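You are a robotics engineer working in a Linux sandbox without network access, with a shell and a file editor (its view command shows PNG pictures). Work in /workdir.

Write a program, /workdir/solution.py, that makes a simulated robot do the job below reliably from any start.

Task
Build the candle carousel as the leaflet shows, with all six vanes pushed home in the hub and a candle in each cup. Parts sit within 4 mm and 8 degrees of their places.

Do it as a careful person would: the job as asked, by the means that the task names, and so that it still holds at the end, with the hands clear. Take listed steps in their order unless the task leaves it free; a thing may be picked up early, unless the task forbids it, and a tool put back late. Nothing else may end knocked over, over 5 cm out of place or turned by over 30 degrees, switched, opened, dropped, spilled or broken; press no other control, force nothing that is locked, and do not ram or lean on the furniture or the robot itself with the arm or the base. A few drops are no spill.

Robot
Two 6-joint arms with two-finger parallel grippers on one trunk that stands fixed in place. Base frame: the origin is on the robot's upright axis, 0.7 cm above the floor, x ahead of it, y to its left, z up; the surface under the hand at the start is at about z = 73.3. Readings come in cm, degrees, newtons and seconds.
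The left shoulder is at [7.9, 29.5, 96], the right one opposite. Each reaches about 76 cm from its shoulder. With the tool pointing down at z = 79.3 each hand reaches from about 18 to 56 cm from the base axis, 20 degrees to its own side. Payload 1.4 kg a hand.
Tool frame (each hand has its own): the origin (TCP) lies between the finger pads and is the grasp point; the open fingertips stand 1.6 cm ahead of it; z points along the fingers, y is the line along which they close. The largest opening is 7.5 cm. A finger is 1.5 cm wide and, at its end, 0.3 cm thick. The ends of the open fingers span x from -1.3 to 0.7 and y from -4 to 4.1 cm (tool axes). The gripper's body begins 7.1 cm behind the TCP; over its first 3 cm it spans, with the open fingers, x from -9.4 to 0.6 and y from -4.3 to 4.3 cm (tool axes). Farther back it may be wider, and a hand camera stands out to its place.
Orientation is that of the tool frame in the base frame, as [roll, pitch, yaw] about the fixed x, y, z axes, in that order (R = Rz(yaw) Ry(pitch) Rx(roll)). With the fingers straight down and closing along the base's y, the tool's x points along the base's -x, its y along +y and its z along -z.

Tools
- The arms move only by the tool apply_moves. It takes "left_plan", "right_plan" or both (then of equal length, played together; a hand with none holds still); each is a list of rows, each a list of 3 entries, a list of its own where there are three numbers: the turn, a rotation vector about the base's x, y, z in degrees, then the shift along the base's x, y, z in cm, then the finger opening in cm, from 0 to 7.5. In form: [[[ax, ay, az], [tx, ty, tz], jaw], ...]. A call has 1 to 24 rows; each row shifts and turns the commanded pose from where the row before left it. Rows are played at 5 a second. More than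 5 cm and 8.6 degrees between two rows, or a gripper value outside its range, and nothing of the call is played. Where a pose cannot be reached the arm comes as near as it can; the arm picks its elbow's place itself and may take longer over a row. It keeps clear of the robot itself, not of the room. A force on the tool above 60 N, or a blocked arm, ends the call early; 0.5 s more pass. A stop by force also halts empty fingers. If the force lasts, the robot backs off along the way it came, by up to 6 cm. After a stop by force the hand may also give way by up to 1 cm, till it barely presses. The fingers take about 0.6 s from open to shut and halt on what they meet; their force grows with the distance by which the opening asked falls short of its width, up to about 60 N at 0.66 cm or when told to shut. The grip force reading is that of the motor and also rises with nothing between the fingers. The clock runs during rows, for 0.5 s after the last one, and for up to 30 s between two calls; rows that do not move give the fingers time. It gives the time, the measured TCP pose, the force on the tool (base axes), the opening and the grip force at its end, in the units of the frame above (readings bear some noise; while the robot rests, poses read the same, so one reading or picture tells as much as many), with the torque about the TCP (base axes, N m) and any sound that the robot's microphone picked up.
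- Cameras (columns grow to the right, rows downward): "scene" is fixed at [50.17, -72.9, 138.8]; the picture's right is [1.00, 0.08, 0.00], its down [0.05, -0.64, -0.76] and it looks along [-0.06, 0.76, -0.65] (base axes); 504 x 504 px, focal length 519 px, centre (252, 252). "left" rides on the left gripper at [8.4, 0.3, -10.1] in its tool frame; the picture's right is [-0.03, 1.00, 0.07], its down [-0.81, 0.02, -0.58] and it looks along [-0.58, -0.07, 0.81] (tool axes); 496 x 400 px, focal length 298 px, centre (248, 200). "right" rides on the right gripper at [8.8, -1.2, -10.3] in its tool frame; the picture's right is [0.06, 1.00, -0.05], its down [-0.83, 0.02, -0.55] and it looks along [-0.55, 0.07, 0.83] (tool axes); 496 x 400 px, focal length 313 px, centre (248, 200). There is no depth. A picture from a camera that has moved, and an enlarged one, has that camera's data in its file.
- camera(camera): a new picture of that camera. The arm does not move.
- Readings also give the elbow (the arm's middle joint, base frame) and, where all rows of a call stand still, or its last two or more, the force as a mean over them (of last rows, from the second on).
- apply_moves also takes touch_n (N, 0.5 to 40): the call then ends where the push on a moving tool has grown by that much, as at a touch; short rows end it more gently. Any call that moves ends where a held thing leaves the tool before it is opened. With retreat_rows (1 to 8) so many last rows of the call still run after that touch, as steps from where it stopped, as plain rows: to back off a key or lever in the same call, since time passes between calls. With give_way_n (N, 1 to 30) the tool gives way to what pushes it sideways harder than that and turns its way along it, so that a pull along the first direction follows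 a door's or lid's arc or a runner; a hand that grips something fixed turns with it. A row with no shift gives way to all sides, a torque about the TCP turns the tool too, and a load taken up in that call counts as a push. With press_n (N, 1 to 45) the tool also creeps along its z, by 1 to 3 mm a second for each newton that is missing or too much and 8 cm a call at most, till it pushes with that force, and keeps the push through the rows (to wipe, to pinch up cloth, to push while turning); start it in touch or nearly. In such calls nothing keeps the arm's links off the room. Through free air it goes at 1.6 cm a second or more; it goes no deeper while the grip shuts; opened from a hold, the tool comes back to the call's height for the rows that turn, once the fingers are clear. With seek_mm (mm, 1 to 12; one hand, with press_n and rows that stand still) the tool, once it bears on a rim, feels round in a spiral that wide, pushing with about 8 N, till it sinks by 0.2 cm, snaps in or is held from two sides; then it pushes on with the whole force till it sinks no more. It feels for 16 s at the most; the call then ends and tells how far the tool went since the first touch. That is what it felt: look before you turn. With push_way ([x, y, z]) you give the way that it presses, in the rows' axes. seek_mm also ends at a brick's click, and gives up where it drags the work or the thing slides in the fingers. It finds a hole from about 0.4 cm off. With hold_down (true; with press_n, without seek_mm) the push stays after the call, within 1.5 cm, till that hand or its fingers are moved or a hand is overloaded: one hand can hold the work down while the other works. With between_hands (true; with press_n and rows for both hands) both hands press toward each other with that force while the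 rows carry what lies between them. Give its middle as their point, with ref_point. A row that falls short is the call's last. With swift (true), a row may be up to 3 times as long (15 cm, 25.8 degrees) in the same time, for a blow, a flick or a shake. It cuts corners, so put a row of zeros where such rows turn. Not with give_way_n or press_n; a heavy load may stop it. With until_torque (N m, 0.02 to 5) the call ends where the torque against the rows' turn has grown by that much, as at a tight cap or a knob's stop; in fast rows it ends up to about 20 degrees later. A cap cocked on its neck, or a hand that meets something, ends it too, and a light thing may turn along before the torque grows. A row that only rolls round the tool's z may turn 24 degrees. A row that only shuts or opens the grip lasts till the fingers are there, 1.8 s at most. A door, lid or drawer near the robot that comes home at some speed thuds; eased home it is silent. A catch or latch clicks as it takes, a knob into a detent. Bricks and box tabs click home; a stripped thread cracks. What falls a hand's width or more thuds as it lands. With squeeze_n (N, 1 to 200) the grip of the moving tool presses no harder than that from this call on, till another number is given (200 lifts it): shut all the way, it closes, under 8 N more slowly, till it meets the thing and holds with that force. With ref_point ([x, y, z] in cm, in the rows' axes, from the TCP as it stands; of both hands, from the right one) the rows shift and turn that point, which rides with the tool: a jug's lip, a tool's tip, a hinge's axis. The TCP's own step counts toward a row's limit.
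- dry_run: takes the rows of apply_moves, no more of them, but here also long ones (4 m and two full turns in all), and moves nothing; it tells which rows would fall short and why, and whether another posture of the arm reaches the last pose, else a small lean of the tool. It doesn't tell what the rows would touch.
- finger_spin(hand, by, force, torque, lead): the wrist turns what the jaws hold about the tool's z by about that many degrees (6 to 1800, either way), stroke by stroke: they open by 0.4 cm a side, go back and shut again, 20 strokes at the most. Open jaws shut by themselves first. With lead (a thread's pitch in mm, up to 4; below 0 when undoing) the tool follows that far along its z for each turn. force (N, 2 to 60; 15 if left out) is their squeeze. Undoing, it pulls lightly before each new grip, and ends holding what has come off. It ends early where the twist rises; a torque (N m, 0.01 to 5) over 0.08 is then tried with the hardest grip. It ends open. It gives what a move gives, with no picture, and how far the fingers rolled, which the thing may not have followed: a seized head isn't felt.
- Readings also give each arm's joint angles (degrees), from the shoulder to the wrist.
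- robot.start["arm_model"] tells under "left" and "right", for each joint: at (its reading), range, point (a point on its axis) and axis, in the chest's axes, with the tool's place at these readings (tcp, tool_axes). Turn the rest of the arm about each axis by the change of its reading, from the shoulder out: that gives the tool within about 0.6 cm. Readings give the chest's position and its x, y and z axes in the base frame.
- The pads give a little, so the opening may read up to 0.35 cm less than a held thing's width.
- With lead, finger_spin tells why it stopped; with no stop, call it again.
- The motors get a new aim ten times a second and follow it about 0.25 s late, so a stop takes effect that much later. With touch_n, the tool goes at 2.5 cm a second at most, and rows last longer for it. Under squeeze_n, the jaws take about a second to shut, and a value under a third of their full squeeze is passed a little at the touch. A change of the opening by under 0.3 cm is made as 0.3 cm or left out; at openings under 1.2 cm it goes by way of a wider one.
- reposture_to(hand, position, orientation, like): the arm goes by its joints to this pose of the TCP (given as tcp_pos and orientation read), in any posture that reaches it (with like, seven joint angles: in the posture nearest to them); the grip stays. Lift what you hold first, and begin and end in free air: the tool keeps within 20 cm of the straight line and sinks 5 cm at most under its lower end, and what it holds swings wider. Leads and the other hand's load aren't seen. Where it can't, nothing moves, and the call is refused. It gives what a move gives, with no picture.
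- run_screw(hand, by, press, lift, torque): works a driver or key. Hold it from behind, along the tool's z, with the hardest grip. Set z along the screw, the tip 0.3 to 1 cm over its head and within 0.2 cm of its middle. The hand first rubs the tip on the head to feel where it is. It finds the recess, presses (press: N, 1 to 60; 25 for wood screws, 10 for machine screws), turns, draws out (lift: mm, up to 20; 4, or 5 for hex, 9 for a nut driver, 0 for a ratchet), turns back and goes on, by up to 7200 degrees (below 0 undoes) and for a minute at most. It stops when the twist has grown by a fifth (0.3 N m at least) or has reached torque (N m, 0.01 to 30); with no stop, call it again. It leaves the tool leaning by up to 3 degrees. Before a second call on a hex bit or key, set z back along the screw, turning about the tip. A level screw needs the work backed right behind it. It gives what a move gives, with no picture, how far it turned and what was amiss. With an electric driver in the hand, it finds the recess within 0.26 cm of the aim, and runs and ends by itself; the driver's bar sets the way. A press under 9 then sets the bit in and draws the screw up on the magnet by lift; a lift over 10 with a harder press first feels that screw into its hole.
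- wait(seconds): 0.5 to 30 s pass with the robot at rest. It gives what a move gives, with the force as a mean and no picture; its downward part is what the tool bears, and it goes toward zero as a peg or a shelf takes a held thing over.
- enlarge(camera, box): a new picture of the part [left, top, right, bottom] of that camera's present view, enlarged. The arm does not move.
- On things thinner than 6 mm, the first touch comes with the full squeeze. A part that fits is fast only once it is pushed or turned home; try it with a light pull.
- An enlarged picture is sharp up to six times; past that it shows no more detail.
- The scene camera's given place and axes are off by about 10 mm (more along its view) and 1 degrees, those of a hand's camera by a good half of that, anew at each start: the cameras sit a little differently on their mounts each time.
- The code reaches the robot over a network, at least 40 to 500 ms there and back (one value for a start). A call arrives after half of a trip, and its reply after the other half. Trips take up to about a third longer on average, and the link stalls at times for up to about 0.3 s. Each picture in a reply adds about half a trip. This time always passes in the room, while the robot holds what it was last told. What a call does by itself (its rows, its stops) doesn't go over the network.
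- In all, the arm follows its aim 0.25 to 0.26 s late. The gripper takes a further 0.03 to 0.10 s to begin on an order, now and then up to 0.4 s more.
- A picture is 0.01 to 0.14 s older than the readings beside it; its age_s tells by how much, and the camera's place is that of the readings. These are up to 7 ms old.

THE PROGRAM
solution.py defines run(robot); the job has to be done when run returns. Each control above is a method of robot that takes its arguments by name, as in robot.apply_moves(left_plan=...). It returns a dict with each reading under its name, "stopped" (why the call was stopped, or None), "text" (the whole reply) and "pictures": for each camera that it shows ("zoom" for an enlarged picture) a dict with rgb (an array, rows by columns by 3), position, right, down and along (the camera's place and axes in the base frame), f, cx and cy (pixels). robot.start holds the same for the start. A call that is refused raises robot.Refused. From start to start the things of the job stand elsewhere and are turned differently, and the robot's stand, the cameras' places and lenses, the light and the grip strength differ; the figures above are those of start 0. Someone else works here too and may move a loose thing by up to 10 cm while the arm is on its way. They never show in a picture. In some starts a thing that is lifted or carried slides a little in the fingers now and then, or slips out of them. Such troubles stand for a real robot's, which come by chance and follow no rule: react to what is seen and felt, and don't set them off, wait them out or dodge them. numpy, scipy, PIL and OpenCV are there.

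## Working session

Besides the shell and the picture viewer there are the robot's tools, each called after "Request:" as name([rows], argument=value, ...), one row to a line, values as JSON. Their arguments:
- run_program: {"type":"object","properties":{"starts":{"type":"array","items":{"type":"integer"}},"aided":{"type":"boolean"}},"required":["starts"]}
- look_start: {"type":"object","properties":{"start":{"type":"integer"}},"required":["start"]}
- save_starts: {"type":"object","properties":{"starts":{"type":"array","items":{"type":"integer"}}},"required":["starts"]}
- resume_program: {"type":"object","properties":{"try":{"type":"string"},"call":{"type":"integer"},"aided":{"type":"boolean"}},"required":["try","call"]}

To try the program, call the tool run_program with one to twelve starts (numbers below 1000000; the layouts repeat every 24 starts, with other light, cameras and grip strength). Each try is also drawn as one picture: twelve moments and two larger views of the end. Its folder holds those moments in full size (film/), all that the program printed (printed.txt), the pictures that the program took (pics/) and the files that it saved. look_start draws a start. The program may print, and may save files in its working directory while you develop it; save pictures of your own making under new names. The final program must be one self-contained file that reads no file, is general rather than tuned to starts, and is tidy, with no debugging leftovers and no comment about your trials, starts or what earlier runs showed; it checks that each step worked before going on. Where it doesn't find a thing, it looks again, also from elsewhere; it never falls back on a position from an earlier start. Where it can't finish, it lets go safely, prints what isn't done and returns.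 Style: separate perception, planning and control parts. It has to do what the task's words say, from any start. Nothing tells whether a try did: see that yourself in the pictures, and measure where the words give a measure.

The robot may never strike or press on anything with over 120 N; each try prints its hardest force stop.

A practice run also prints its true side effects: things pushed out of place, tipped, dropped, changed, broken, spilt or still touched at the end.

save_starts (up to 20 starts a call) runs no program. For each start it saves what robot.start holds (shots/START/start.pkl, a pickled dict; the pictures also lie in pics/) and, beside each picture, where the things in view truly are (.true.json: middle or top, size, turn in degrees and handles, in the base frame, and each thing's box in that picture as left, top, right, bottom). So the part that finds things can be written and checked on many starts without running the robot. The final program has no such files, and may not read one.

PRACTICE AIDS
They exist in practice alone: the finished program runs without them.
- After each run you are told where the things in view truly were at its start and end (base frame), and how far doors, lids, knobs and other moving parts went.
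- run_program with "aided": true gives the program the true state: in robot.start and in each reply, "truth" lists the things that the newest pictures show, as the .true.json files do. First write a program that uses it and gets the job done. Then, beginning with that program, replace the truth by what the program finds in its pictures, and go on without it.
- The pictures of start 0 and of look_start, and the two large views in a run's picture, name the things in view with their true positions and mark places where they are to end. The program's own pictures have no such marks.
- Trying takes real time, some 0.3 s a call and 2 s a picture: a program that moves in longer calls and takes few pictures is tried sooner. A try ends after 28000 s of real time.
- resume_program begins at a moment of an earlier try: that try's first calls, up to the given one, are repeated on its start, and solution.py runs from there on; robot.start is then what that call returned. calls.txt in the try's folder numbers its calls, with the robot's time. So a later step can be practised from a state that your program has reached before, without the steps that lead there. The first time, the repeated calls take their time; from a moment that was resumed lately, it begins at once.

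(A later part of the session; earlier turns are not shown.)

```bash
cd /workdir && cat src/h_eyes.py src/i_plan.py
```

```text
def turns(yaws, *tilts):
    return [rot(yaw * Z) @ rot(tilt) for yaw in yaws for tilt in tilts or [0 * Z]]


@dataclass
class Looks:
    """How to search for a kind of part: a point of it, its paint there, and how it may lie."""
    count: int
    least: float
    anchor: tuple
    paint: int
    usual: list
    fallen: list


LOOKS = {
    "base": Looks(1, 0.6, (0, 0, PLATE_TOP), PLAIN, turns(range(-180, 0, 6)), []),
    "turntable": Looks(1, 0.6, (0, -2.8, 1.5), WHITE, turns(range(0, 360, 25)),
                       turns(range(0, 360, 8), 104 * X, -104 * X)),
    "post": Looks(2, 0.6, (0, 0, 8), RED, turns([0]), turns(range(0, 180, 5), 90 * Y)),
    "hub": Looks(1, 0.7, (1.7, 0, 1.8), RED, turns(range(0, 360, 50)),
                 turns(range(0, 360, 15), -90 * Y, -133 * Y)),
    "bridge": Looks(1, 0.7, (3, 0, 0.6), GREEN, turns(np.arange(0, 360, 8)),
                    turns(np.arange(0, 360, 8), 90 * X)),
    "vane": Looks(6, 0.66, (8, 0, 0), WOOD, turns(range(0, 360, 8), -5 * X, -35 * X), []),
    "candle": Looks(4, 0.8, (0, 0, 2.8), WAX, turns([0]), turns(range(0, 360, 15), 90 * Y)),
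}
TABLE_HEIGHT = 73.3  # as told; only the first guess for the cameras
WORK_AREA = block((16, 76), (-58, 66), (TABLE_HEIGHT, TABLE_HEIGHT + 15))
FIT_NOISE = np.diag([0.015, 0.015, 0.05, 0.25, 0.25, 0.15, 0.002])**2


def surroundings(points, margin):
    return np.vstack([points + margin * way for way in (X, -X, Y, -Y, Z, -Z)])


class Eyes:
    """Takes pictures and brings what they show into the world's estimate."""

    def __init__(self, robot, world):
        self.robot, self.world = robot, world
        self.lenses = {name: View(picture) for name, picture in robot.start["pictures"].items()}

    def _enlarged(self, camera, corner, size):
        box = [int(v) for v in (*corner, *(corner + size))]
        return self.robot.enlarge(camera=camera.kind, box=box)["pictures"]["zoom"]

    def _frame(self, camera, points):
        """Corner and size of the part of a camera's picture that holds the points."""
        lens = self.lenses[camera.kind]
        pixels = np.clip(lens.pixels(apply(inverse(camera.pose), points)), 0, lens.size)
        size = 2 * np.round(lens.size / 2 * np.clip((np.ptp(pixels, axis=0) / lens.size).max(),
                                                    1 / 6, 1))
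        corner = np.round((pixels.min(0) + pixels.max(0) - size) / 2)
        return np.clip(corner, 0, lens.size - size), size

    def snap(self, camera, points=None):
        """A picture of all that a camera sees, or enlarged on some points of the room."""
        whole = np.zeros(2), self.lenses[camera.kind].size
        return View(self._enlarged(camera, *(whole if points is None
                                             else self._frame(camera, points))))

    def panorama(self):
        """The fixed camera's view of the work area, joined from four enlarged pictures."""
        camera = self.world.overview
        corner, size = self._frame(camera, WORK_AREA)
        tiles = [[self._enlarged(camera, corner + size / 2 * (column, row), size / 2)
                  for column in range(2)] for row in range(2)]
        rgb = np.vstack([np.hstack([tile["rgb"] for tile in row]) for row in tiles])
        return View({**tiles[0][0], "rgb": rgb})

    def cover(self, camera, target=None):
        """A test of which points before a camera are hidden by anything but the target."""
        world, into_camera = self.world, inverse(camera.pose)
        bodies = [(*world.model(frame), into_camera @ frame.pose,
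                   0.02 if frame.kind != "tool" else 0.1 if frame is camera.parent else 0.25)
                  for frame in world.parts + [arm.tool for arm in world.arms] if frame is not target]
        balls = np.vstack([np.c_[apply(into_camera, centres), radii][radii > 3]
                           for centres, radii in (arm.balls(arm.q, arm.opening) for arm in world.arms
                                                  if camera is not arm.camera)])

        def behind(points, centres, radii):
            along = np.clip(unit(points) @ centres.T, 0, length(points)[:, None])
            return length(along[..., None] * unit(points)[:, None] - centres) < radii

        def hidden(points):
            covered = behind(points, balls[:, :3], balls[:, 3]).any(1)
            for shape, scale, place, grow in bodies:
                middle = apply(place, [scale * shape.middle])
                near = ~covered & behind(points, middle, scale * shape.radius + grow)[:, 0]
                if near.any():
                    inward = inverse(place)
                    covered[near] = shape.hides(apply(inward, points[near]) / scale,
                                                inward[:3, 3] / scale, grow)
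            return covered

        return hidden

    def _matcher(self, view, camera, part):
        shape, scale = self.world.model(part)
        relative, spread = self.world.belief.relation(part, camera)
        return Matcher(view, shape, relative, scale, spread, self.cover(camera, part))

    def _fit(self, view, camera, part):
        fit = self._matcher(view, camera, part).best()
        return fit if fit and fit.support >= 25 else None

    def match(self, view, camera, part, strays=False):
        """True if the view shows the part, False if it should but doesn't, None if it can't."""
        fit = self._fit(view, camera, part)
        if fit is None:
            return None
        if strays and (fit.merit < 0.7 or fit.surprise > 22) and self.regain(
                view, camera, part, [part.pose], max(fit.merit + 0.12, 0.66)):
            return True
        if fit.merit > 0.5:
            self.world.belief.absorb(part, camera, fit, FIT_NOISE)
        return bool(fit.merit > 0.5)

    def regain(self, view, camera, part, places, least=0.62, enough=1.0):
        """Seek a part about other poses in the room, and keep the best one if it is convincing."""
        belief = self.world.belief
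        spread, best = belief.spread, (least, None, part.local, belief.spread)
        for place in places:
            if best[0] < enough:
                part.local, belief.spread = inverse(part.parent.pose) @ place, spread.copy()
                belief.loosen(part, (0.7, 0.7, 0.7, 8, 8, 8) if part.parent.kind == "tool"
                              else resting_doubt(part.kind), apply(part.local, SHAPES[part.kind].middle))
                fit = self._fit(view, camera, part)
                if fit and fit.credit > best[0]:
                    best = fit.credit, fit, part.local, belief.spread
        _, fit, part.local, belief.spread = best
        if fit:
            belief.absorb(part, camera, fit, FIT_NOISE)
        return fit is not None

    def look(self, camera, *parts, margin=1.5):
        """Take one picture of the parts and tell for each whether it was seen."""
        shown = [self.world.points(part, self._matcher(self.lenses[camera.kind], camera, part)
                                   .visible(np.zeros(7), 100)[0]) for part in parts]
        if max(map(len, shown)) < 25:
            return [None] * len(parts)
        view = self.snap(camera, surroundings(np.vstack(shown), margin))
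        return [self.match(view, camera, part, part.parent in (camera.parent, self.world.board))
                for part in parts]

    def locate_camera(self, arm, views):
        """Find how the camera sits on the hand, from views of the fingers at several openings."""
        belief = self.world.belief

        def matcher(view, opening):
            relative, spread = belief.relation(arm.tool, arm.camera)
            return Matcher(view, hand_shape(opening), relative, 1.0, spread)

        shifts = block(*[np.arange(-2.7, 2.7, 0.14)] * 3)
        shifts = shifts[length(shifts) < 2.8]
        score = sum(matcher(view.halved, opening).scores(shifts) for view, opening in views)
        belief.fade(arm.camera, arm.camera.local @ shift(*-shifts[score.argmax()]),
                    (0.3, 0.3, 0.3, 0.5, 0.5, 0.5))
        for view, opening in views:
            fit = matcher(view, opening).best()
            if fit and fit.merit > 0.5:
                belief.absorb(arm.tool, arm.camera, fit, FIT_NOISE)

    def guesses(self, view, camera, kind, rotations, hidden):
        """Poses in the room at which the view roughly shows such a part, the likeliest first."""
        world, looks, shape = self.world, LOOKS[kind], SHAPES[kind]
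        eye, axes, scale = camera.pose[:3, 3], camera.pose[:3, :3], world.scale
        floor = world.board.pose[2, 3] if world.board else TABLE_HEIGHT + BOARD_THICKNESS
        rays = view.rays(view.seeds(looks.paint, 1 + (kind in ("base", "vane")), 5)) @ axes.T
        rays, found = rays[unit(rays)[:, 2] < -0.3], []

        @lru_cache
        def cells(height):
            spots = eye + rays * (height - eye[2]) / rays[:, 2:]
            spots = spots[np.all((spots > WORK_AREA[0]) & (spots < WORK_AREA[-1]), 1)]
            spots = spots[~hidden((spots - eye) @ axes)] if len(spots) else spots
            cell = np.round(spots[:, :2] / (0.3 * (eye[2] - floor))) @ (1, 1000)
            return [spots[cell == key] for key in np.unique(cell)]

        for rotation in rotations:
            anchor = scale * rotation @ looks.anchor
            height = floor + anchor[2] - scale * (shape.corners @ rotation[2]).min()
            for spots in cells(round(height, 1)):
                guess = inverse(camera.pose) @ pose(rotation, spots.mean(0) - anchor)
                score = Matcher(view, shape, guess, scale, np.eye(7)).scores(
                    (spots - spots.mean(0)) @ axes)
                for _ in range(min(looks.count, 3) if len(rotations) > 1 else 8):
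                    best = score.argmax()
                    found.append((score[best], pose(rotation, spots[best] - anchor)))
                    score[length(spots - spots[best]) < 1.5] = 0
        return [place for score, place in sorted(found, key=lambda f: -f[0]) if score > 0.1]

    def search(self, view, camera, kind, rotations, strict=True):
        """Fits of parts of a kind anywhere in a view, the best first."""
        world, shape = self.world, SHAPES[kind]
        hidden = self.cover(camera, world.base)
        root = np.zeros((7, 7))
        root[:6, :6] = carry(np.zeros(3), camera.pose[:3, :3].T) * resting_doubt(kind)
        root[6, 6] = np.sqrt(world.belief.spread[0, 0])
        tried, fits = [], []
        for place in self.guesses(view.halved, camera, kind, rotations, hidden):
            middle = apply(place, shape.middle)
            if len(tried) < 6 + 4 * LOOKS[kind].count and sum(
                    length(middle - other) < 1.5 for other in tried) < 2:
                tried.append(middle)
                matcher = Matcher(view, shape, inverse(camera.pose) @ place, world.scale,
                                  root @ root.T, hidden)
                fits += filter(None, [matcher.refine(np.zeros(7), (5, 3, 3))])
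        fits = sorted((fit for fit in fits if fit.credit > strict * LOOKS[kind].least),
                      key=lambda fit: -fit.credit)
        middles = np.array([apply(fit.relative, shape.middle) for fit in fits])
        return [fit for i, fit in enumerate(fits) if np.all(length(middles[:i] - middles[i]) > 1)]

    def missing(self):
        return [kind for kind, looks in LOOKS.items() if len(self.world.of_kind(kind)) < looks.count]

    def discover(self, view, camera):
        """Add to the world those missing parts that a view shows."""
        world = self.world
        for fallen, (kind, looks) in itertools.product((False, True), LOOKS.items()):
            if kind not in self.missing() or not (world.board or kind == "base"):
                continue
            for fit in self.search(view, camera, kind, looks.fallen if fallen else looks.usual):
                if kind in self.missing() and self._unexplained(camera, kind, fit):
                    part = self._enter(kind, camera.pose @ fit.relative)
                    self.match(view, camera, part)
                    self.vet(camera, part)

    def review(self, camera, seek=True):
        """Check the loose parts against all that a camera sees, and seek the missing ones there."""
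        world = self.world
        view = self.panorama() if camera is world.overview else self.snap(camera)
        for part in world.of_kind("base") + world.loose():
            if self.match(view, camera, part) is False:
                self.vet(camera, part)
        if seek:
            self.discover(view, camera)
        if world.board:
            self.match(view, camera, world.board)

    def vet(self, camera, part):
        """Forget a loose part unless an enlarged picture bears it out, one way round or the other."""
        world, middle = self.world, self.world.middle(part)
        view = self.snap(camera, surroundings(world.points(part, SHAPES[part.kind].corners), 1.5))
        if part is world.base:
            self.match(view, camera, part)
        elif not self.regain(view, camera, part, [part.pose, turn(180 * Z, middle) @ part.pose],
                             LOOKS[part.kind].least):
            world.forget(part)

    def find_in_hand(self, arm, part):
        """Whether a hand's camera sees the part in the fingers, be it swung round in them."""
        swings = sorted(range(-90, 91, 15), key=abs)
        places = [part.pose @ turn(angle * X) for angle in swings[:9] if part.kind == "vane"]
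        places += [arm.tool.pose @ turn(angle * Y, arm.grasp.pinch) @ part.local for angle in swings]
        places += [part.pose @ shift(*step) for step in surroundings(np.zeros(3), 1.8)]
        return self.regain(self.snap(arm.camera), arm.camera, part, places, enough=0.85)

    def find_turns(self, view, camera):
        """Find how far the turntable and the hub with its vanes have turned in the carousel."""
        world = self.world
        for kind, period in (("turntable", 120), ("hub", 60)):
            for part in [part for part in world.of_kind(kind) if part.parent in world.parts]:
                self.regain(view, camera, part,
                            [part.pose @ turn(angle * Z) for angle in range(-period // 2, period // 2, 10)])
        vanes = [vane for vane in world.of_kind("vane") if vane.parent.kind == "hub"]
        if vanes:
            hub = vanes[0].parent

            def merit(local):
                hub.local = local
                fits = [self._fit(view, camera, vane) for vane in vanes]
                return sum(fit.merit if fit else 0.5 for fit in fits)

            hub.local = max([hub.local @ turn(angle * Z) for angle in range(0, 360, 60)], key=merit)

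    def find_base(self, camera):
        """Whether a camera sees the base, be it in another place."""
        world = self.world
        seen = self.look(camera, world.base)[0]
        if seen is False:
            view = self.snap(camera, world.points(world.base, block((-23, 23), (-23, 23), (0,))))
            places = [camera.pose @ fit.relative
                      for fit in self.search(view, camera, "base", LOOKS["base"].usual, False)[:3]]
            return bool(places) and self.regain(view, camera, world.base, places)
        return seen

    def _unexplained(self, camera, kind, fit):
        """Whether a fit lies on pixels that no known part accounts for."""
        shape = SHAPES[kind]
        inner = self.world.scale * (shape.middle + 0.8 * (shape.cloud[::3] - shape.middle))
        return self.cover(camera, self.world.base)(2 * apply(fit.relative, inner)).mean() < 0.6

    def _enter(self, kind, place):
        world = self.world
        doubt = resting_doubt(kind)
        if world.board is None:
            level_place = pose(rot(heading(place[:3, 0]) * Z), place[:3, 3])
            world.board = world.belief.add(Frame("board", None, level_place),
                                           (5, 5, 1.5, 0.1, 0.1, 5))
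            doubt = (0.3, 0.3, 0.01, 0.01, 0.01, 1)
        part = Frame(kind, world.board, inverse(world.board.pose) @ place)
        world.parts.append(world.belief.add(part, doubt))
        if kind == "base":
            world.base = part
        return part


def resting_doubt(kind):
    """How far the pose of a part that lies about may be from a rough guess."""
    tilt = {"vane": 12, "bridge": 8, "base": 0.1}.get(kind, 2)
    return np.array([0.7, 0.7, 0.7, tilt, tilt, 6])


# ----------------------------------------------------------------------------------------
# Planning: clearances, routes, viewpoints and grasps.
# ----------------------------------------------------------------------------------------

class Trouble(Exception):
    """A step did not work out."""


class Space:
    """What one arm, with whatever it holds, has to keep clear of.

    `beside` is the other arm's posture, or None if that arm will make way."""

    def __init__(self, world, arm, opening, beside, without=()):
        self.world, self.arm, self.opening = world, arm, opening
        held, other = world.held_by(arm), world.other(arm)
        clouds = [world.points(part, SHAPES[part.kind].cloud) for part in world.parts
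                  if part is not held and part not in without]
        self.guard = None if beside is None else other.guard(beside)
        if beside is not None:
            centres, radii = other.balls(beside, other.opening)
            clouds += [centres + np.outer(radii, way) for way in unit(block(*[(-1, 0, 1)] * 3))]
        self.tree = cKDTree(np.vstack(clouds))
        self.load = np.zeros((0, 3))
        if held and held not in without:
            self.load = apply(held.local, world.scale * thinned(SHAPES[held.kind].cloud, 0.8))

    def clearance(self, q):
        """Three gaps for each posture: to things, to the table's level and to the other arm."""
        world = self.world
        centres, radii = self.arm.balls(q, self.opening)
        centres = np.concatenate([centres, apply(self.arm.tool_at(q), self.load)], -2)
        radii = np.r_[radii, np.zeros(len(self.load))]
        on_board = apply(inverse(world.board.pose), centres)
        gaps = world.scale * SHAPES["board"].distance(on_board / world.scale) + 0.45 * (radii < 1)
        for which, reach in ((radii < 1.5, 3.5), (radii >= 1.5, 8)):
            gaps[:, which] = np.minimum(gaps[:, which],
                                        self.tree.query(centres[:, which], 1, 0.03, 2, reach)[0])
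        things = ((gaps - radii) * np.where(radii < 1.5, 1, 0.7)).min(1)
        apart = spacing(*self.arm.guard(q), *self.guard) if self.guard else np.full(len(q), 9.0)
        return np.minimum(np.c_[things, (on_board[..., 2] - radii).min(1) / 3.5, apart / 2], 2.3)

    def strain(self, tools, least=0.5):
        """A cost for each tool pose: infinite where it is out of reach or touches something."""
        q = self.arm.joints_for(tools)
        cost, gaps = self.arm.awkwardness(q), np.zeros((len(q), 3))
        lowest = apply(tools, [(-9, 0, -7), self.arm.camera.local[:3, 3]])[..., 2].min(1)
        hopeful = np.isfinite(cost) & (lowest > self.world.board.pose[2, 3])
        if hopeful.any():
            gaps[hopeful] = self.clearance(q[hopeful])
        gaps = np.minimum(gaps[:, 0], gaps[:, 2] + 0.3)
        return np.where(gaps > least, cost + 4 * np.maximum(1.3 - gaps, 0)**2
                        + 20 * np.maximum(0.5 - gaps, 0), np.inf)

    def _waypoints(self, start, goal):
        kinematics, nodes = self.arm.kinematics, [start, goal]
        for share, up, back in itertools.product((0, 1, 0.3, 0.7), (0, 3, 7, 12, 19, 27, 36),
                                                 (0, 4, 10, 18, 28)):
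            q = start + share * (goal - start)
            nodes.append(kinematics.solve(shift(*up * Z - back * level(q[0])) @ kinematics.forward(q)))
        low, high = kinematics.limits.T
        return np.vstack([nodes[:2], np.clip(nodes[2:], low + (4, 4, 20, 4, 4, 4), high - 4)])

    def route(self, goal, margin=2.0):
        """Postures that lead from the present one to the goal, away from all things."""
        if self.arm.room(goal) < 0:
            raise Trouble(f"the {self.arm.side} arm does not reach")
        nodes = self._waypoints(self.arm.q, goal)
        ends = self.clearance(nodes[:2])

        def passable(q):
            ramp = ends - 0.15 * abs(ends) - 0.25 + 0.1 * travel(q[:, None] - nodes[:2])[..., None]
            return np.all(self.clearance(q) > np.minimum(ramp.min(1), margin), 1)

        usable = passable(nodes) | (np.arange(len(nodes)) < 2)
        cost = (travel(nodes[:, None] - nodes) + 2) * np.outer(usable, usable)
        checked = set()
        for _ in range(600):
            before = dijkstra(cost, indices=1, return_predecessors=True)[1]
            if before[0] < 0:
                break
            way = [0]
            while way[-1] != 1:
                way.append(before[way[-1]])
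            for a, b in set(zip(way, way[1:])) - checked:
                checked.add((a, b))
                if not all(passable(np.linspace(nodes[a], nodes[b], int(cost[a, b] / step) + 3)[1:-1])
                           .all() for step in (6, 1)):
                    cost[[a, b]] *= 1.03
                    cost[:, [a, b]] *= 1.03
                    cost[a, b] = cost[b, a] = 0
            if cost[way[:-1], way[1:]].all():
                return nodes[way[1:]]
        if margin > 0.5:
            return self.route(goal, margin / 2.2)
        raise Trouble(f"the {self.arm.side} arm finds no free way")


def travel(change):
    """Roughly how far the hand moves when the joints change by so much."""
    change = np.asarray(change)
    return length(np.concatenate([change[..., [0, 4, 5]] * (0.8, 0.35, 0.2),
                                  np.cumsum(change[..., 1:4], -1) * 0.45], -1))


def viewpoint(world, arm, target, aside, elevation, distance):
    """A free posture from which the hand's camera sees the target about as asked, or None."""
    changes = block((0, -15, 15, -35, 35), (0, -10, 10, -22, 22), (0, -5, 5, 11, 18))
    tools = []
    for yaw, down, far in changes + (arm.bearing(target) + aside, elevation, distance):
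        sight = pointing(target, yaw, 90 - down)[:3, 2]
        tools.append(pointing(target - far * sight, yaw, 66 - down) @ shift(*-arm.camera.local[:3, 3]))
    space = Space(world, arm, 7.5, world.other(arm).q)
    cost = space.strain(np.array(tools), 2.0) + length(changes / (15, 10, 5))
    return arm.joints_for(tools[cost.argmin()]) if np.isfinite(cost.min()) else None


def parked(arm):
    return arm.kinematics.solve(pointing((26, 55 * arm.outward, 106), 50 * arm.outward, 25))


def crowded(world, arm, q):
    """Whether the other arm stands in the way of any of some postures."""
    other = world.other(arm)
    return (np.any(spacing(*arm.guard(q), *other.guard(other.q)) < 4)
            or np.any(spacing(*arm.balls(q, 7.5), *other.balls(other.q, other.opening)) < 3))
```

```bash
cd /workdir && cat src/i_tasks.py src/j_drive.py
```

```text
def spins(axis, step):
    return np.array([turn(angle * axis) for angle in range(0, 360, step)])


# The turns of a part that leave it just as well in its seat.
ROUND = spins(Z, 12)
SYMMETRIES = {"turntable": ROUND, "candle": ROUND, "post": ROUND, "hub": ROUND,
              "bridge": spins(Z, 180), "vane": spins(X, 180)}


@dataclass(eq=False)
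class Seat:
    """Where a part belongs, at unit size: its pose on the host, how deep it goes in, and the
    way in, in the part's axes."""
    kind: str
    host: str
    local: np.ndarray
    depth: float
    way: np.ndarray
    part: Frame = None
    done: bool = False

    def home(self, world):
        host = world.of_kind(self.host)[0]
        return host.pose @ pose(self.local[:3, :3], world.scale * self.local[:3, 3])

    def direction(self, world):
        return self.home(world)[:3, :3] @ self.way

    def nearest(self, world, place):
        """Of the equally good poses in the seat, the one turned least from the given pose."""
        symmetries = SYMMETRIES[self.kind]
        homes = self.home(world) @ symmetries
        home = homes[length(rotvec(inverse(homes) @ place)).argmin()]
        return home @ turn(rotvec(inverse(home) @ place) * Z) if symmetries is ROUND else home

    def errors(self, world, part):
        """How far a part is short of home, how far beside the way in, and how far askew."""
        error, way = gap(part.pose, self.nearest(world, part.pose)), self.direction(world)
        return np.array([error[:3] @ way, length(np.cross(error[:3], way)), length(error[3:])])

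    def engages(self, world, part):
        return np.all(np.abs(self.errors(world, part)) < (min(self.depth, 1.3) - 0.45, 0.4, 8))

    def holds(self, world, part):
        return np.all(np.abs(self.errors(world, part)) < (0.3, 0.35, 6))


def leaflet():
    """The seats in the order of the leaflet."""
    foot = PLATE_TOP - POST_SHOULDERS[0]
    return [
        Seat("turntable", "base", shift(z=TURNTABLE_REST), PIN_TOP - TURNTABLE_REST, -Z),
        *(Seat("candle", "base", shift(*cup + CUP_FLOOR * Z), CUP_TOP - CUP_FLOOR, -Z)
          for cup in CUPS[[3, 1, 2, 0]]),
        *(Seat("post", "base", shift(x, 0, foot), POST_SHOULDERS[0], -Z)
          for x in (POST_SPACING, -POST_SPACING)),
        Seat("bridge", "base", shift(z=foot + POST_SHOULDERS[1]), 5.5, -Z),
        Seat("hub", "turntable", shift(z=SHAFT_TOP - HUB_BORE), HUB_BORE, -Z),
        *(Seat("vane", "hub", side @ shift(HUB_FLAT - TENON, 0, HUB_THICKNESS / 2), TENON, -X)
          for side in spins(Z, 60)),
    ]


@dataclass(eq=False)
class Hold:
    """A way to pinch a part: the spot, the width there, how far the fingertips may reach past it,
    and the tool's least, best and greatest tilt. Unless `facing` turns it, the tool comes from
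    above and closes along y. A hold with `sides` of its own is not fit for seating the part."""
    spot: tuple
    width: float
    depths: tuple
    tilts: tuple
    cost: float = 0.0
    facing: np.ndarray = None
    sides: np.ndarray = None

    def grasps(self, kind, scale, plays=(2.2,)):
        least, best, most = self.tilts
        for depth, tilt in itertools.product(self.depths, range(least, most + 1, 5)):
            pinch = np.array([0.1 - 0.36 * depth, 0, 1.68 - 0.93 * depth])
            local = (SYMMETRIES[kind] if self.sides is None else self.sides) @ (
                pose(self.facing, scale * np.array(self.spot)) @ pointing(0, 0, tilt) @ shift(*-pinch))
            cost = (self.cost + min(((tilt - best) / 30)**2, abs(tilt - best) / 30)
                    + 4 * (max(self.depths) - depth))
            for play in plays:
                yield Grasp(self, local, pinch, scale * self.width, play, cost + 2 * (2.2 / play - 1))


@dataclass(eq=False)
class Grasp:
    """The tool's pose in a part's frame (a stack of poses until one is chosen), the pinched point
    of the tool, the width there, and by how much more the fingers are open before."""
    hold: Hold
    local: np.ndarray
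    pinch: np.ndarray
    width: float
    play: float
    cost: float

    @property
    def opening(self):
        return min(self.width + self.play, 7.5)


LOW = (0.2, 0.45, 0.9)
HOLDS = {
    "turntable": [Hold((0, 0, 15), 0.56, (1.2,), (-10, 20, 90)),
                  Hold((0, 0, 9), 1.44, (1.2,), (-110, 20, 110), 1)],
    "candle": [Hold((0, 0, 3.3), 1.74, (0.6, 1.2), (-60, 20, 70)),
               Hold((0, 0, 1), 1.74, (0.6,), (90, 180, 270), sides=ROUND)],
    "post": [Hold((0, 0, 13), 1.64, (1.2,), (-10, 20, 90)),
             Hold((0, 0, 8), 1.6, (0.6, 1.2), (-100, 20, 100), 2)],
    "bridge": [*(Hold((x, 0, 0.55), 2.49, LOW[:2], (-10, 20, 45), cost)
                 for x, cost in ((0, 0), (-3.5, 1), (3.5, 2))),
               *(Hold((x, -0.4, 0.55), 1.15, (1.2,), (-20, 10, 40), 0, rot(90 * X) @ rot(yaw * Z))
                 for x in (-3.3, 3.3) for yaw in (0, 180))],
    "hub": [Hold((0, 0, 3.83), 1.56, (0.7,), (-100, 20, 100)),
            Hold((0, 0, 1.13), 5, (1.2,), (-180, 180, 180), 1, rot(30 * Z), spins(Z, 60))],
    "vane": [Hold((9.05, 0, 0), 0.12, (1.2,), (10, 15, 20), 0, rot(117 * X) @ rot(90 * Y)),
             *(Hold((x, 0, 0), 1.25, LOW, tilts, cost + abs(x - 2.75), rot(yaw * Z), spins(X, 15))
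               for x in (2.75, 1.8, 3.3)
               for yaw, tilts, cost in ((180, (-25, 5, 40), 0), (0, (-20, 5, 60), 0.5)))],
}
# The mounted hub is steadied by two of its flats, between the vanes and near their plane.
STEADYING = Hold(1.05 * level(210) + 1.58 * Z, 5, (0.3,), (65, 65, 65), 0, rot(30 * Z), spins(Z, 60))
RELAY_COST = 4.0


def staleness(world, tools):
    """A cost for tool poses like those that were already tried in vain for the present step."""
    cost = np.zeros(len(tools))
    for tried in world.tried:
        change = inverse(tried) @ tools
        cost += 2 * np.exp(-(length(change[:, :3, 3]) / 4)**2 - (length(rotvec(change)) / 25)**2)
    return cost


def plan_pick(space, part, grasp):
    """The cost of picking a part up with one of a stack of grasps, and the best of them."""
    arm, tools = space.arm, part.pose @ grasp.local
    cost = 12 * tools[:, 2, 1]**2 + arm.awkwardness(arm.joints_for(shift(z=5) @ tools)) / 4
    hopeful = cost < 5
    if not hopeful.any():
        return np.inf, grasp
    cost[hopeful] += space.strain(tools[hopeful], 0.2) + staleness(space.world, tools[hopeful])
    if part.kind == "vane":
        cost += 8 * (grasp.local[:, 1, 1] * grasp.local[:, 2, 1])**2  # across the stem's corners
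    cost[~hopeful] = np.inf
    return cost.min(), replace(grasp, local=grasp.local[cost.argmin()])


def plan_home(world, arm, part, grasp, seat):
    """The cost of seating a part from above with a grasp, and the part's best pose in the seat."""
    space = Space(world, arm, grasp.width + 1.2, None, [part])
    homes = seat.home(world) @ SYMMETRIES[part.kind]
    tools, cost = homes @ grasp.local, np.zeros(len(homes))
    for stage in (shift(z=seat.depth + 1.5) @ tools, tools, tools @ shift(z=-4)):
        usable = np.isfinite(cost)
        if usable.any():
            cost[usable] = np.maximum(cost[usable], 1.5 * space.strain(stage[usable]))
    return cost.min(), homes[(cost + staleness(world, tools)).argmin()]


@dataclass
class Station:
    """Tool poses for pushing a vane in: where its hand waits, and where the other holds the hub;
    and the heading of the socket between them."""
    standby: np.ndarray
    steady: np.ndarray
    facing: float


def plan_station(world, arm, grasp):
    """The cost of pushing a vane home with a grasp, and the station at which both arms' joints
    give least under that push."""
    holder, centre = world.other(arm), world.of_kind("hub")[0].pose[:3, 3]
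    steadying = next(STEADYING.grasps("hub", world.scale)).local[0 if arm.outward < 0 else -1]
    socket = world.scale * np.array([HUB_FLAT, 0, HUB_THICKNESS / 2])
    best = np.inf, None
    for facing, twin in itertools.product(arm.outward * np.arange(90, 166, 5), SYMMETRIES["vane"]):
        hub = pose(rot(facing * Z), centre)
        pushing, steady = hub @ shift(*socket) @ twin @ grasp.local, hub @ steadying
        standby, cost = shift(*4 * level(facing) + 5 * Z) @ pushing, 0.0
        for each, tool in ((arm, pushing), (arm, standby), (holder, steady)):
            q = each.joints_for(tool)
            give = deflection(each, q, apply(inverse(tool) @ hub, socket), 40 * level(facing))
            cost += each.awkwardness(q) / 2 + (np.abs(give).max() / 20)**4
        cost += 0.3 * (pushing[2, 0] < 0)
        if cost < best[0]:
            best = cost, Station(standby, steady, facing)
    return best


def plan_stroke(world, holder, station, seats):
    """The grasp on the hub and the turn toward the station that bring one of the seats round to
    it, or else nearer; and that seat, if any."""
    hub, grasp = world.of_kind("hub")[0], next(STEADYING.grasps("hub", world.scale))
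    strokes = []
    for local in grasp.local:
        angle = wrap(heading(station.steady[:3, 1]) - heading((hub.pose @ local)[:3, 1]))
        if -14 < -holder.outward * angle < 76:
            come = [seat for seat in seats
                    if abs(wrap(heading(-seat.direction(world)) + angle - station.facing)) < 20]
            strokes.append((replace(grasp, local=local), angle, next(iter(come), None)))
    return min(strokes, key=lambda stroke: abs(stroke[1]) if stroke[2] else 360 - abs(stroke[1]))


def plan_meeting(world, giver, part, given, grasp):
    """Where one hand, holding a part as `given`, can pass it to the other: the giver's posture and
    the taker's grasp, or None."""
    taker, height = world.other(giver), world.board.pose[2, 3]
    sides = grasp.local[::len(grasp.local) // 10 + 1]
    own, other = giver.hand(given.opening), taker.hand(grasp.opening)
    sides = sides[spacing(apply(given.local, own[:, :3]), own[:, 3],
                          apply(sides, other[:, :3]), other[:, 3]) > 0.5]
    if not len(sides):
        return None
    places = np.array([shift(*at) for at in block((28, 36, 44), range(-24, 25, 12), (13, 22, 32))])
    tools = np.vstack(places[:, None] @ [
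        pointing(height * Z, -giver.outward * yaw, tilt) @ turn(spin * Z)
        for yaw, tilt, spin in block(range(0, 121, 30), (15, 35, 55, 80), range(0, 360, 20))])
    q = giver.joints_for(tools)
    tools, q = tools[giver.room(q) > 10], q[giver.room(q) > 10]
    p, back = (taker.joints_for(tools[:, None] @ inverse(given.local) @ sides @ shift(z=-step))
               for step in (0, 5))
    cost = giver.awkwardness(q) + travel(q - giver.q) / 40 + (tools[:, 2, 3] - height) / 15
    cost = (cost + staleness(world, tools))[:, None] + np.maximum(taker.awkwardness(p), taker.awkwardness(back))
    cost += travel(p - taker.q) / 40
    order = np.argsort(cost.ravel())[:min(np.isfinite(cost).sum(), 1500)]
    i, k = np.unravel_index(order, cost.shape)
    apart = np.flatnonzero(spacing(*giver.guard(q[i]), *taker.guard(p[i, k])) > 3.5)
    spaces = Space(world, giver, given.opening, None), Space(world, taker, grasp.opening, None, [part])
    for n in apart[:300]:
        postures = q[i[n], None], np.array([p[i[n], k[n]], back[i[n], k[n]]])
        if all(space.clearance(some).min() > 2 for space, some in zip(spaces, postures)):
            return q[i[n]], replace(grasp, local=sides[k[n]])
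    return None


@dataclass
class Fetch:
    """Which hand takes which part how, and the grasps with which the other is to take it over."""
    cost: float
    part: Frame
    arm: Arm
    grasp: Grasp
    relay: Grasp


def cheapest(options):
    """The best plan. Each option yields ever higher bounds on its cost, and at last its plan."""
    queue = [(next(option), n, option) for n, option in enumerate(options)]
    heapq.heapify(queue)
    while queue and np.isfinite(queue[0][0]):
        _, n, option = queue[0]
        outcome = next(option)
        if not np.isscalar(outcome):
            return outcome
        heapq.heapreplace(queue, (outcome, n, option))
    return None


def plan_fetch(world, parts, seat):
    """The cheapest way to get one of the parts into a hand that can seat it."""
    holds = HOLDS[seat.kind]
    spaces = cache(lambda arm, opening: Space(world, arm, opening, None))
    picks = cache(lambda arm, part, grasp: plan_pick(spaces(arm, grasp.opening), part, grasp))

    def seating(arm, part, grasp):
        if seat.kind == "vane":
            return plan_station(world, arm, grasp)[0]
        return plan_home(world, arm, part, grasp, seat)[0]

    @cache
    def taking_over(arm, grasp):
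        return seating(arm, parts[0], replace(grasp, local=grasp.local[0]))

    def option(part, arm, grasp, relay):
        cost = grasp.cost + (RELAY_COST + relay.cost if relay else 0)
        yield cost
        if relay:
            cost += taking_over(world.other(arm), relay)
            yield cost
        if part.parent is not arm.tool:
            more, grasp = picks(arm, part, grasp)
            cost += more
            yield cost
        if not relay:
            cost += seating(arm, part, grasp)
        yield np.inf if relay and not plan_meeting(world, arm, part, grasp, relay) else cost
        yield Fetch(cost, part, arm, grasp, relay)

    starts = [(part, arm, replace(arm.grasp, local=inverse(part.local)))
              for part in parts for arm in world.arms if part.parent is arm.tool]
    starts = starts or itertools.product(parts, world.arms, [
        grasp for hold in holds for grasp in hold.grasps(seat.kind, world.scale, (2.2, 1.3, 0.7))])
    relays = [grasp for hold in holds if hold.sides is None and not seat.part
              for grasp in hold.grasps(seat.kind, world.scale) if grasp.cost < 3]
    plan = cheapest(option(*start, relay) for start in starts
                    for relay in relays + [None] * (start[2].hold.sides is None))
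    if plan is None:
        raise Trouble(f"there is no way to grasp a {seat.kind}")
    return plan


def plan_rest(world, arm, part):
    """A tool pose that lays a held part on a free place of the board."""
    tools, costs = [], []
    for yaw, lean in block(range(0, 360, 30), (0, -25, -45, 90)):
        rotation = rot(yaw * Z) @ rot((lean + 90 * (part.kind == "post")) * Y)
        height = 0.1 - world.scale * (SHAPES[part.kind].corners @ rotation[2]).min()
        for twin, spot in itertools.product(SYMMETRIES[part.kind][::len(SYMMETRIES[part.kind]) // 8 + 1],
                                            block((-32, -24, -16, 16, 24, 32), (-12, -4), (height,))):
            tools.append(world.board.pose @ pose(rotation, spot) @ twin @ inverse(part.local))
            costs.append(abs(lean) / 5)
    costs += Space(world, arm, arm.opening + 1.5, None).strain(np.array(tools), 0.3)
    if not np.isfinite(costs.min()):
        raise Trouble(f"there is no place to put the {part.kind} down")
    return tools[costs.argmin()]


# ----------------------------------------------------------------------------------------
# Control: the joints are springs with friction, so all commands are worked out per joint.
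# ----------------------------------------------------------------------------------------

FRICTION = np.array([0.25, 1.15, 0.85, 0.85, 0.6, 0.55])  # degrees by which a joint trails
FINEST = np.array([0.25, 0.25, 0.25, 0.07, 0.07, 0.15])  # the least step worth trying
FLEX = 0.075  # the share of a joint's lead by which its link bends besides
MOST_LEAD = 24.0  # beyond this, the robot takes the arm for blocked


def eased(count):
    """Shares of a way, up to the whole, that start and end gently."""
    return (1 - np.cos(np.linspace(0, np.pi, count + 1)[1:])) / 2


class Servo:
    """Commands one arm and keeps track of how far its joints trail the command."""

    def __init__(self, robot, world, arm):
        self.robot, self.world, self.arm = robot, world, arm
        self.sent = arm.kinematics.forward(arm.q)
        self.jaw = 7.5
        self.lead = np.array([-FRICTION, FRICTION])  # going down, going up

    @property
    def slack(self):
        """The lead at which the joints push neither way."""
        return self.lead.mean(0)

    def lead_for(self, direction):
        return self.slack + direction * (self.lead[1] - self.lead[0]) / 2

    def rows(self, commands):
        low, high = self.arm.kinematics.limits.T
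        rows = []
        for q in np.clip(commands, low + (0.5, 0.5, 8, 0.5, 0.5, 0.5), high - 0.5):
            step = gap(self.sent, self.arm.kinematics.forward(q))
            step /= max(1, length(step[:3]) / 4.9, length(step[3:]) / 8.5)
            self.sent = nudge(self.sent, step)
            rows.append([step[3:].tolist(), step[:3].tolist(), float(self.jaw)])
        return rows

    def play(self, commands, partner=None, **options):
        """Send joint commands; `partner` is the other servo with as many commands of its own."""
        plans = [(self, commands)] + [partner] * bool(partner)
        for first in range(0, len(commands), 24):
            sent = {servo: servo.sent for servo, _ in plans}
            rows = {f"{servo.arm.side}_plan": servo.rows(plan[first:first + 24])
                    for servo, plan in plans}
            try:
                reply = self.robot.apply_moves(**rows, **options)
            except self.robot.Refused as refusal:
                for servo in sent:
                    servo.sent = sent[servo]
                raise Trouble(f"a move was refused ({refusal})") from refusal
            stopped = reply["stopped"] or "out of reach" in reply["text"]
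            for arm in self.world.arms:
                arm.flex = arm.flex * (not stopped)
                arm.read(reply)
            if stopped:
                for servo, _ in plans:
                    servo.sent = servo.arm.kinematics.forward(servo.arm.q + servo.slack)
                raise Trouble(f"the {self.arm.side} arm was stopped on its way")

    def grip(self, opening, **options):
        self.jaw = opening
        self.play([self.arm.q + self.slack] * 4, **options)

    def glide(self, postures, pace=3.0):
        """Move through free air by way of the postures, at most `pace` cm in a row."""
        path = [self.arm.q]
        for q in postures:
            change = q - path[-1]
            count = max(travel(change) / pace, length([change[1:4].sum(), *change[[0, 4, 5]]]) / 6)
            path += list(path[-1] + np.outer(eased(int(1.4 * count) + 1), change))
        self.follow(path[1:])
        for joint in np.flatnonzero(np.abs(change) > 1.2):
            self.lead[int(change[joint] > 0), joint] += 0.3 * np.clip((q - self.arm.q)[joint], -2, 2)

    def follow(self, path):
        """Pass through one posture in each row."""
        trailing, commands = self.arm.q, []
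        for q in (*path, path[-1], path[-1]):
            trailing = np.clip(trailing, q - 0.1, q + 0.1)
            commands.append(q + self.lead_for((q - trailing) / 0.1))
        self.play(commands + [path[-1] + self.slack])

    def straight(self, tool, pace=1.0):
        """Move the tool to a nearby pose."""
        self.glide([self.arm.joints_for(tool)], pace)

    def jacobian(self, point):
        return self.arm.kinematics.jacobian(self.arm.q + self.arm.linkage.offsets, point)

    def steer(self, goal, point, weights, tries=10):
        """Tap the joints along until the weighted error of a point of the tool is under one."""
        boost = np.ones(6)
        for _ in range(tries):
            error = weights @ gap(self.arm.tool.pose @ shift(*point), goal @ shift(*point))
            if length(error) < 1:
                return True
            slopes, used = weights @ self.jacobian(point), np.ones(6)
            for _ in range(3):
                a = slopes * used
                change = np.linalg.solve(a.T @ a + np.diag((4 * FINEST)**2), a.T @ error)
                used = np.abs(change) > FINEST
            if not used.any() or boost.max() > 1.9:
                return not used.any()
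            before, way = self.arm.q, np.sign(change) * used
            tap = before + 1.5 * change * used + self.lead_for(1.15 * boost * way)
            self.play([tap, tap, before + change * used + self.slack])
            share = (self.arm.q - before)[used] / change[used]
            boost[used] *= 1 + 0.15 * np.clip(1 - share, -1.5, 1)
        return False

    def strength(self, point, way):
        """The greatest force that a point of the tool can exert in a direction."""
        return MOST_LEAD / np.abs(deflection(self.arm, self.arm.q, point, way)).max()

    def pushing(self, tool, point, force, shake, rows=8):
        """Commands that aim at a pose and bear on it with a force, shaking off the friction."""
        load = deflection(self.arm, self.arm.q, point, force)
        self.arm.flex = FLEX * load
        start = self.arm.kinematics.solve(self.sent)
        end = self.arm.joints_for(tool) + self.arm.flex + load + self.slack
        k = np.arange(1, rows + 1)[:, None]
        wobble = np.sin(np.radians(90 * k + np.array([45, 45, 225, 135, 45, 135]))) * 2**0.5
        ramp = np.minimum(k / (0.6 * rows), 1)
        return [*(start + (end - start) * ramp + shake * FRICTION * wobble), end]
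```

```bash
cd /workdir && sed -n 1,300p src/k_job.py
```

```text
PINCH = np.array([-0.2, 0, 0.9])  # about where the fingers bear on what they hold


class Hands:
    """The moves of the two hands, each checked by the cameras."""

    def __init__(self, robot):
        self.world = World(robot.start)
        self.belief = self.world.belief
        self.eyes = Eyes(robot, self.world)
        self.servos = {arm: Servo(robot, self.world, arm) for arm in self.world.arms}

    def go(self, arm, q, opening=None, alone=True):
        """Take a free way to a posture; if the arm works alone, the other one makes way."""
        other, servo = self.world.other(arm), self.servos[arm]

        def route():
            return Space(self.world, arm, max(opening or 0, arm.opening), other.q).route(q)

        if alone:
            self.make_way(arm, q)
        try:
            postures = route()
        except Trouble:
            if not alone:
                raise
            self.park(other)
            postures = route()
        servo.jaw = opening or servo.jaw
        servo.glide(postures)

    def park(self, arm):
        if travel(parked(arm) - arm.q) > 3:
            self.go(arm, parked(arm), alone=False)

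    def make_way(self, arm, q):
        if crowded(self.world, arm, q):
            self.park(self.world.other(arm))

    def aim_camera(self, arm, target, aside, elevation, distance):
        """Bring a hand's camera to a viewpoint, if there is one."""
        q = viewpoint(self.world, arm, target, aside, elevation, distance)
        if q is not None and travel(q - arm.q) > 4:
            self.go(arm, q, None if self.world.held_by(arm) else 7.5, alone=False)
        return q is not None

    def observe(self, arm, part, guides):
        """See with both hands' cameras how a part stands to those that it is to meet."""
        seen = np.array([self.eyes.look(camera, *guides, part, margin=0.7)
                         for camera in (arm.camera, self.world.other(arm).camera)], bool)
        if not (seen[:, -1].any() and seen[:, :-1].any()):
            raise Trouble(f"the {part.kind} or its seat is out of sight")

    def sees(self, arm, part):
        """Whether a hand sees the part that it is to grip; two hands also see each other."""
        other = self.world.other(arm)
        if part.parent is not other.tool:
            return self.eyes.look(arm.camera, part)[0]
        offered = self.eyes.look(other.camera, part, arm.tool, margin=0.5)
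        return any(self.eyes.look(arm.camera, other.tool, part) + offered[1:]) and offered[0]

    def jostled(self, part, amount=1.0):
        """Allow for a held part having slid in the fingers."""
        self.belief.loosen(part, amount * np.array((0.2, 0.03, 0.2, 1, 2, 1)), PINCH)

    def nudged(self, amount=1.0):
        """Allow for the base having slid on the board."""
        self.belief.loosen(self.world.base, amount * np.array((0.2, 0.2, 0, 0, 0, 1)))

    def close_on(self, arm, part, grasp, away=None, alone=False):
        """Come at a part from the direction `away`, or else along the fingers, and grip it."""
        servo, planned = self.servos[arm], part.pose @ grasp.local
        away = -planned[:3, 2] if away is None else away

        def goal(back=0.0):
            return shift(*back * away) @ part.pose @ grasp.local

        def check():
            if not self.sees(arm, part):
                part.astray = True
                raise Trouble(f"the {part.kind} is not where it was")

        self.world.tried.append(planned)
        if alone:
            self.make_way(arm, arm.joints_for(planned))
        self.go(arm, arm.joints_for(goal(5)), grasp.opening, alone)
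        self.belief.loosen(part, (0.3, 0.3, 0.1, 1, 1, 3), apply(part.local, SHAPES[part.kind].middle))
        check()
        if alone and length(gap(planned, goal()) / (1, 1, 1, 12, 12, 12)) > 1.3:
            raise Trouble(f"the {part.kind} has moved")
        servo.straight(goal(2.2 if part.parent.kind == "tool" else 1.5))
        check()
        servo.straight(goal())
        weights = np.diag([6, 6, 6, 0.3, 0.3, 0.3])
        servo.steer(goal(), grasp.pinch, weights)
        check()
        servo.steer(goal(), grasp.pinch, weights)
        self.report("grasping", arm.tool, goal())
        if length(gap(arm.tool.pose, goal())[:3]) > 0.7:
            raise Trouble(f"the fingers do not get to the {part.kind}")
        servo.grip(0, squeeze_n=40 if alone else 200)
        arm.grasp = grasp
        if not self.grips(arm):
            raise Trouble(f"the fingers did not close on the {part.kind}")
        self.belief.attach(part, arm.tool)
        self.belief.loosen(part, (0.1, 0.2, 0.1, 3, 2, 3), grasp.pinch)

    @staticmethod
    def grips(arm):
        return -0.5 < arm.opening - arm.grasp.width < 0.3

    def confirm_held(self, arm, part):
        if not (self.grips(arm) and self.eyes.look(arm.camera, part)[0]):
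            raise Trouble(f"the {part.kind} is not in the hand as it was")

    def back_off(self, arm):
        """Open the fingers a little and draw them back."""
        servo = self.servos[arm]
        if servo.jaw == 0:
            servo.grip(min(max(arm.opening, arm.grasp.width) + 1.6, 7.5))
        for distance in (5, 3, 1.5):
            if arm.room(arm.joints_for(arm.tool.pose @ shift(z=-distance))) > 0:
                servo.straight(arm.tool.pose @ shift(z=-distance), 1.5)
                break

    def let_go(self, arm, part, onto):
        self.belief.attach(part, onto)
        self.belief.loosen(part, (0.15, 0.15, 0.2, 1, 1, 2))
        self.back_off(arm)

    def pick_up(self, arm, part, grasp):
        closing = (part.pose @ grasp.local)[:3, 1]
        self.close_on(arm, part, grasp, unit(Z - closing[2] * closing), alone=True)
        self.servos[arm].straight(shift(z=3.5) @ arm.tool.pose)
        if not (self.grips(arm) and self.eyes.find_in_hand(arm, part)):
            self.confirm_held(arm, part)

    def put_down(self, arm, part):
        tool = plan_rest(self.world, arm, part)
        self.go(arm, arm.joints_for(shift(z=4) @ tool))
        self.servos[arm].straight(tool)
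        self.let_go(arm, part, self.world.board)
        part.astray = True

    def hand_over(self, giver, part, grasps):
        """Pass a part to the other hand, which takes it with one of the given grasps."""
        taker = self.world.other(giver)
        meeting = plan_meeting(self.world, giver, part,
                               replace(giver.grasp, local=inverse(part.local)), grasps)
        if not meeting:
            raise Trouble(f"the hands find no place to pass the {part.kind}")
        self.world.tried.append(giver.tool_at(meeting[0]))
        self.go(giver, meeting[0])
        self.jostled(part, 2)
        self.confirm_held(giver, part)
        self.close_on(taker, part, meeting[1])
        self.back_off(giver)
        self.confirm_held(taker, part)

    def push(self, arm, tool, point, force, shake=1.5, anchor=None):
        """Bear on a pose with a force; the other hand, if at an `anchor`, bears against it."""
        other, partner = self.world.other(arm), None
        if anchor is not None:
            contact = apply(inverse(other.tool.pose) @ arm.tool.pose, point)
            most = min(self.servos[each].strength(at, unit(force + 1e-6))
                       for each, at in ((arm, point), (other, contact)))
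            force = unit(force) * min(length(force), most)
            partner = self.servos[other], self.servos[other].pushing(
                anchor, contact, -force - 0.1 * length(force) * Z, shake / 2)
        self.servos[arm].play(self.servos[arm].pushing(tool, point, force, shake), partner)

    def enter(self, arm, part, mouth, way, guides, twist):
        """Bring the held part's origin to the pose `mouth()` and a little way through it."""
        servo = self.servos[arm]

        def goal(back):
            return shift(*-back * way) @ mouth() @ inverse(part.local)

        def short():
            return (mouth() - part.pose)[:3, 3] @ way

        turning = 0.2 * np.eye(3) + twist * np.outer(way, way)
        for _ in range(4):
            servo.straight(goal(0.8))
            servo.steer(goal(0.7), part.local[:3, 3], np.diag([3, 3, 3, 1, 1, 0.5]))
            for back in (0.25, -0.4):
                self.jostled(part, 0.2)
                self.observe(arm, part, guides)
                arcs = servo.jacobian(part.local[:3, 3])[:3].T
                joint = np.abs(unit(arcs[:3]) @ way).argmax()
                across = np.eye(3) - np.outer(arcs[joint], way) / (arcs[joint] @ way)
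                servo.steer(goal(0), part.local[:3, 3], block_diag(18 * across, turning))
                step = max(short() - back, 0) / (arcs[joint] @ way)
                servo.glide([arm.q + step * np.eye(6)[joint]], 0.4)
                self.report(f"at {back}", part, mouth())
            if short() > -0.25:
                self.push(arm, goal(-0.4), part.local[:3, 3], 1.5 * way)
                self.jostled(part)
                self.nudged()
                self.observe(arm, part, guides)
                self.report("shaken", part, mouth())
            aside = length(np.cross((mouth() - part.pose)[:3, 3], way))
            if short() < -0.25 or (short() < -0.1 and aside < 0.1):
                return
        raise Trouble(f"the {part.kind} does not go in")

    def start_in(self, arm, part, seat, home):
        """Carry a held part to its seat and start it there, turned about as in the pose `home`."""
        world, way = self.world, seat.direction(self.world)

        def place(back=0.0):
            return shift(*-back * way) @ seat.nearest(world, home)

        def on_shaft():
            return pose(place()[:3, :3], world.points(world.of_kind("turntable")[0], SHAFT_TOP * Z))

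        def on_posts():
            a, b = (world.points(post, POST_TOP * Z) for post in world.of_kind("post"))
            askew = wrap(heading(b - a) - heading(place()[:3, 0]), 180)
            return pose(rot(askew * Z) @ place()[:3, :3], (a + b) / 2)

        def approach():
            return shift(*-1.5 * way) @ mouths[0][0]() @ inverse(part.local)

        mouths = [(lambda: place(world.scale * seat.depth), world.of_kind(seat.host),
                   0.3 * (part.kind == "vane"))]
        if part.kind == "bridge":
            mouths = [(on_shaft, world.of_kind("turntable") + world.of_kind("post"), 0.5),
                      (on_posts, world.of_kind("post"), 2)]
        world.tried.append(home @ inverse(part.local))
        self.go(arm, arm.joints_for(approach()), alone=part.kind != "vane")
        if part.kind != "vane":
            other = world.other(arm)
            self.aim_camera(other, np.r_[world.base.pose[:2, 3], home[2, 3]], -35 * other.outward, 30, 42)
        self.jostled(part, 2)
        self.nudged(0.5)
        self.observe(arm, part, mouths[0][1])
        try:
            for mouth, guides, twist in mouths:
                self.enter(arm, part, mouth, way, guides, twist)
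        except Trouble:
            self.servos[arm].straight(shift(*way * (way @ gap(arm.tool.pose, approach())[:3]))
                                      @ arm.tool.pose)
            raise
        seat.part = part

    def press(self, arm, seat, force, anchor):
        """Push a started part toward its home, and return its errors as then seen."""
        world, part = self.world, seat.part
        self.push(arm, seat.nearest(world, part.pose) @ inverse(part.local), part.local[:3, 3],
                  force * seat.direction(world), anchor=anchor)
        self.jostled(part)
        if anchor is None:
            self.nudged()
        else:
            self.jostled(world.held_by(world.other(arm)), 0.5)
        self.belief.loosen(arm.tool, force / 40 * np.array([0.3, 0.3, 0.3, 1, 1, 1]))
        self.observe(arm, part, world.of_kind(seat.host))
        self.report(f"pushed {force} {seat.errors(world, part)}", part, seat.nearest(world, part.pose))
        return seat.errors(world, part)

    def press_home(self, arm, seat, forces, anchor=None):
        """Press with one force after the other, and once more when the part is home. Returns the
        greatest force that was too little."""
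        too_little, arrived = 0, False
        try:
            for force in forces:
                short, aside, askew = self.press(arm, seat, force, anchor)
                if aside > 0.5 or askew > 12 or (arrived and short < 0.2):
                    break
                arrived = short < 0.2
                too_little = too_little if arrived else force
        finally:
            drift = pose() if anchor is None else anchor @ inverse(self.world.other(arm).tool.pose)
            self.push(arm, drift @ arm.tool.pose, PINCH, np.zeros(3), 0, anchor)
        return too_little

    def turn_hub(self, holder, station, seats):
        """Take hold of the hub and turn it until one of the seats faces the station."""
        hub = self.world.of_kind("hub")[0]
        for _ in range(7):
            grasp, angle, seat = plan_stroke(self.world, holder, station, seats)
            self.close_on(holder, hub, grasp)
            self.confirm_held(holder, hub)
            start = hub.pose
            angle += wrap(station.facing - heading(start[:3, 0]) - angle, 60)
            end = pose(rot((heading(start[:3, 0]) + angle) * Z), start[:3, 3])
            self.servos[holder].follow([holder.joints_for(between(start, end, share) @ inverse(hub.local))
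                                        for share in eased(int(abs(angle) / 4) + 2)])
            self.report(f"swung {angle}", hub, end)
            if seat:
                return seat
            self.leave_hub(holder)
        raise Trouble("the hub does not turn round")

    def leave_hub(self, holder):
        """Let go of the hub; the base has gone along with it."""
        world = self.world
        hub, turntable = world.of_kind("hub")[0], world.of_kind("turntable")[0]
        moved = (hub.pose[:3, 3] - world.points(turntable, SHAFT_TOP * Z)) * (1, 1, 0)
```

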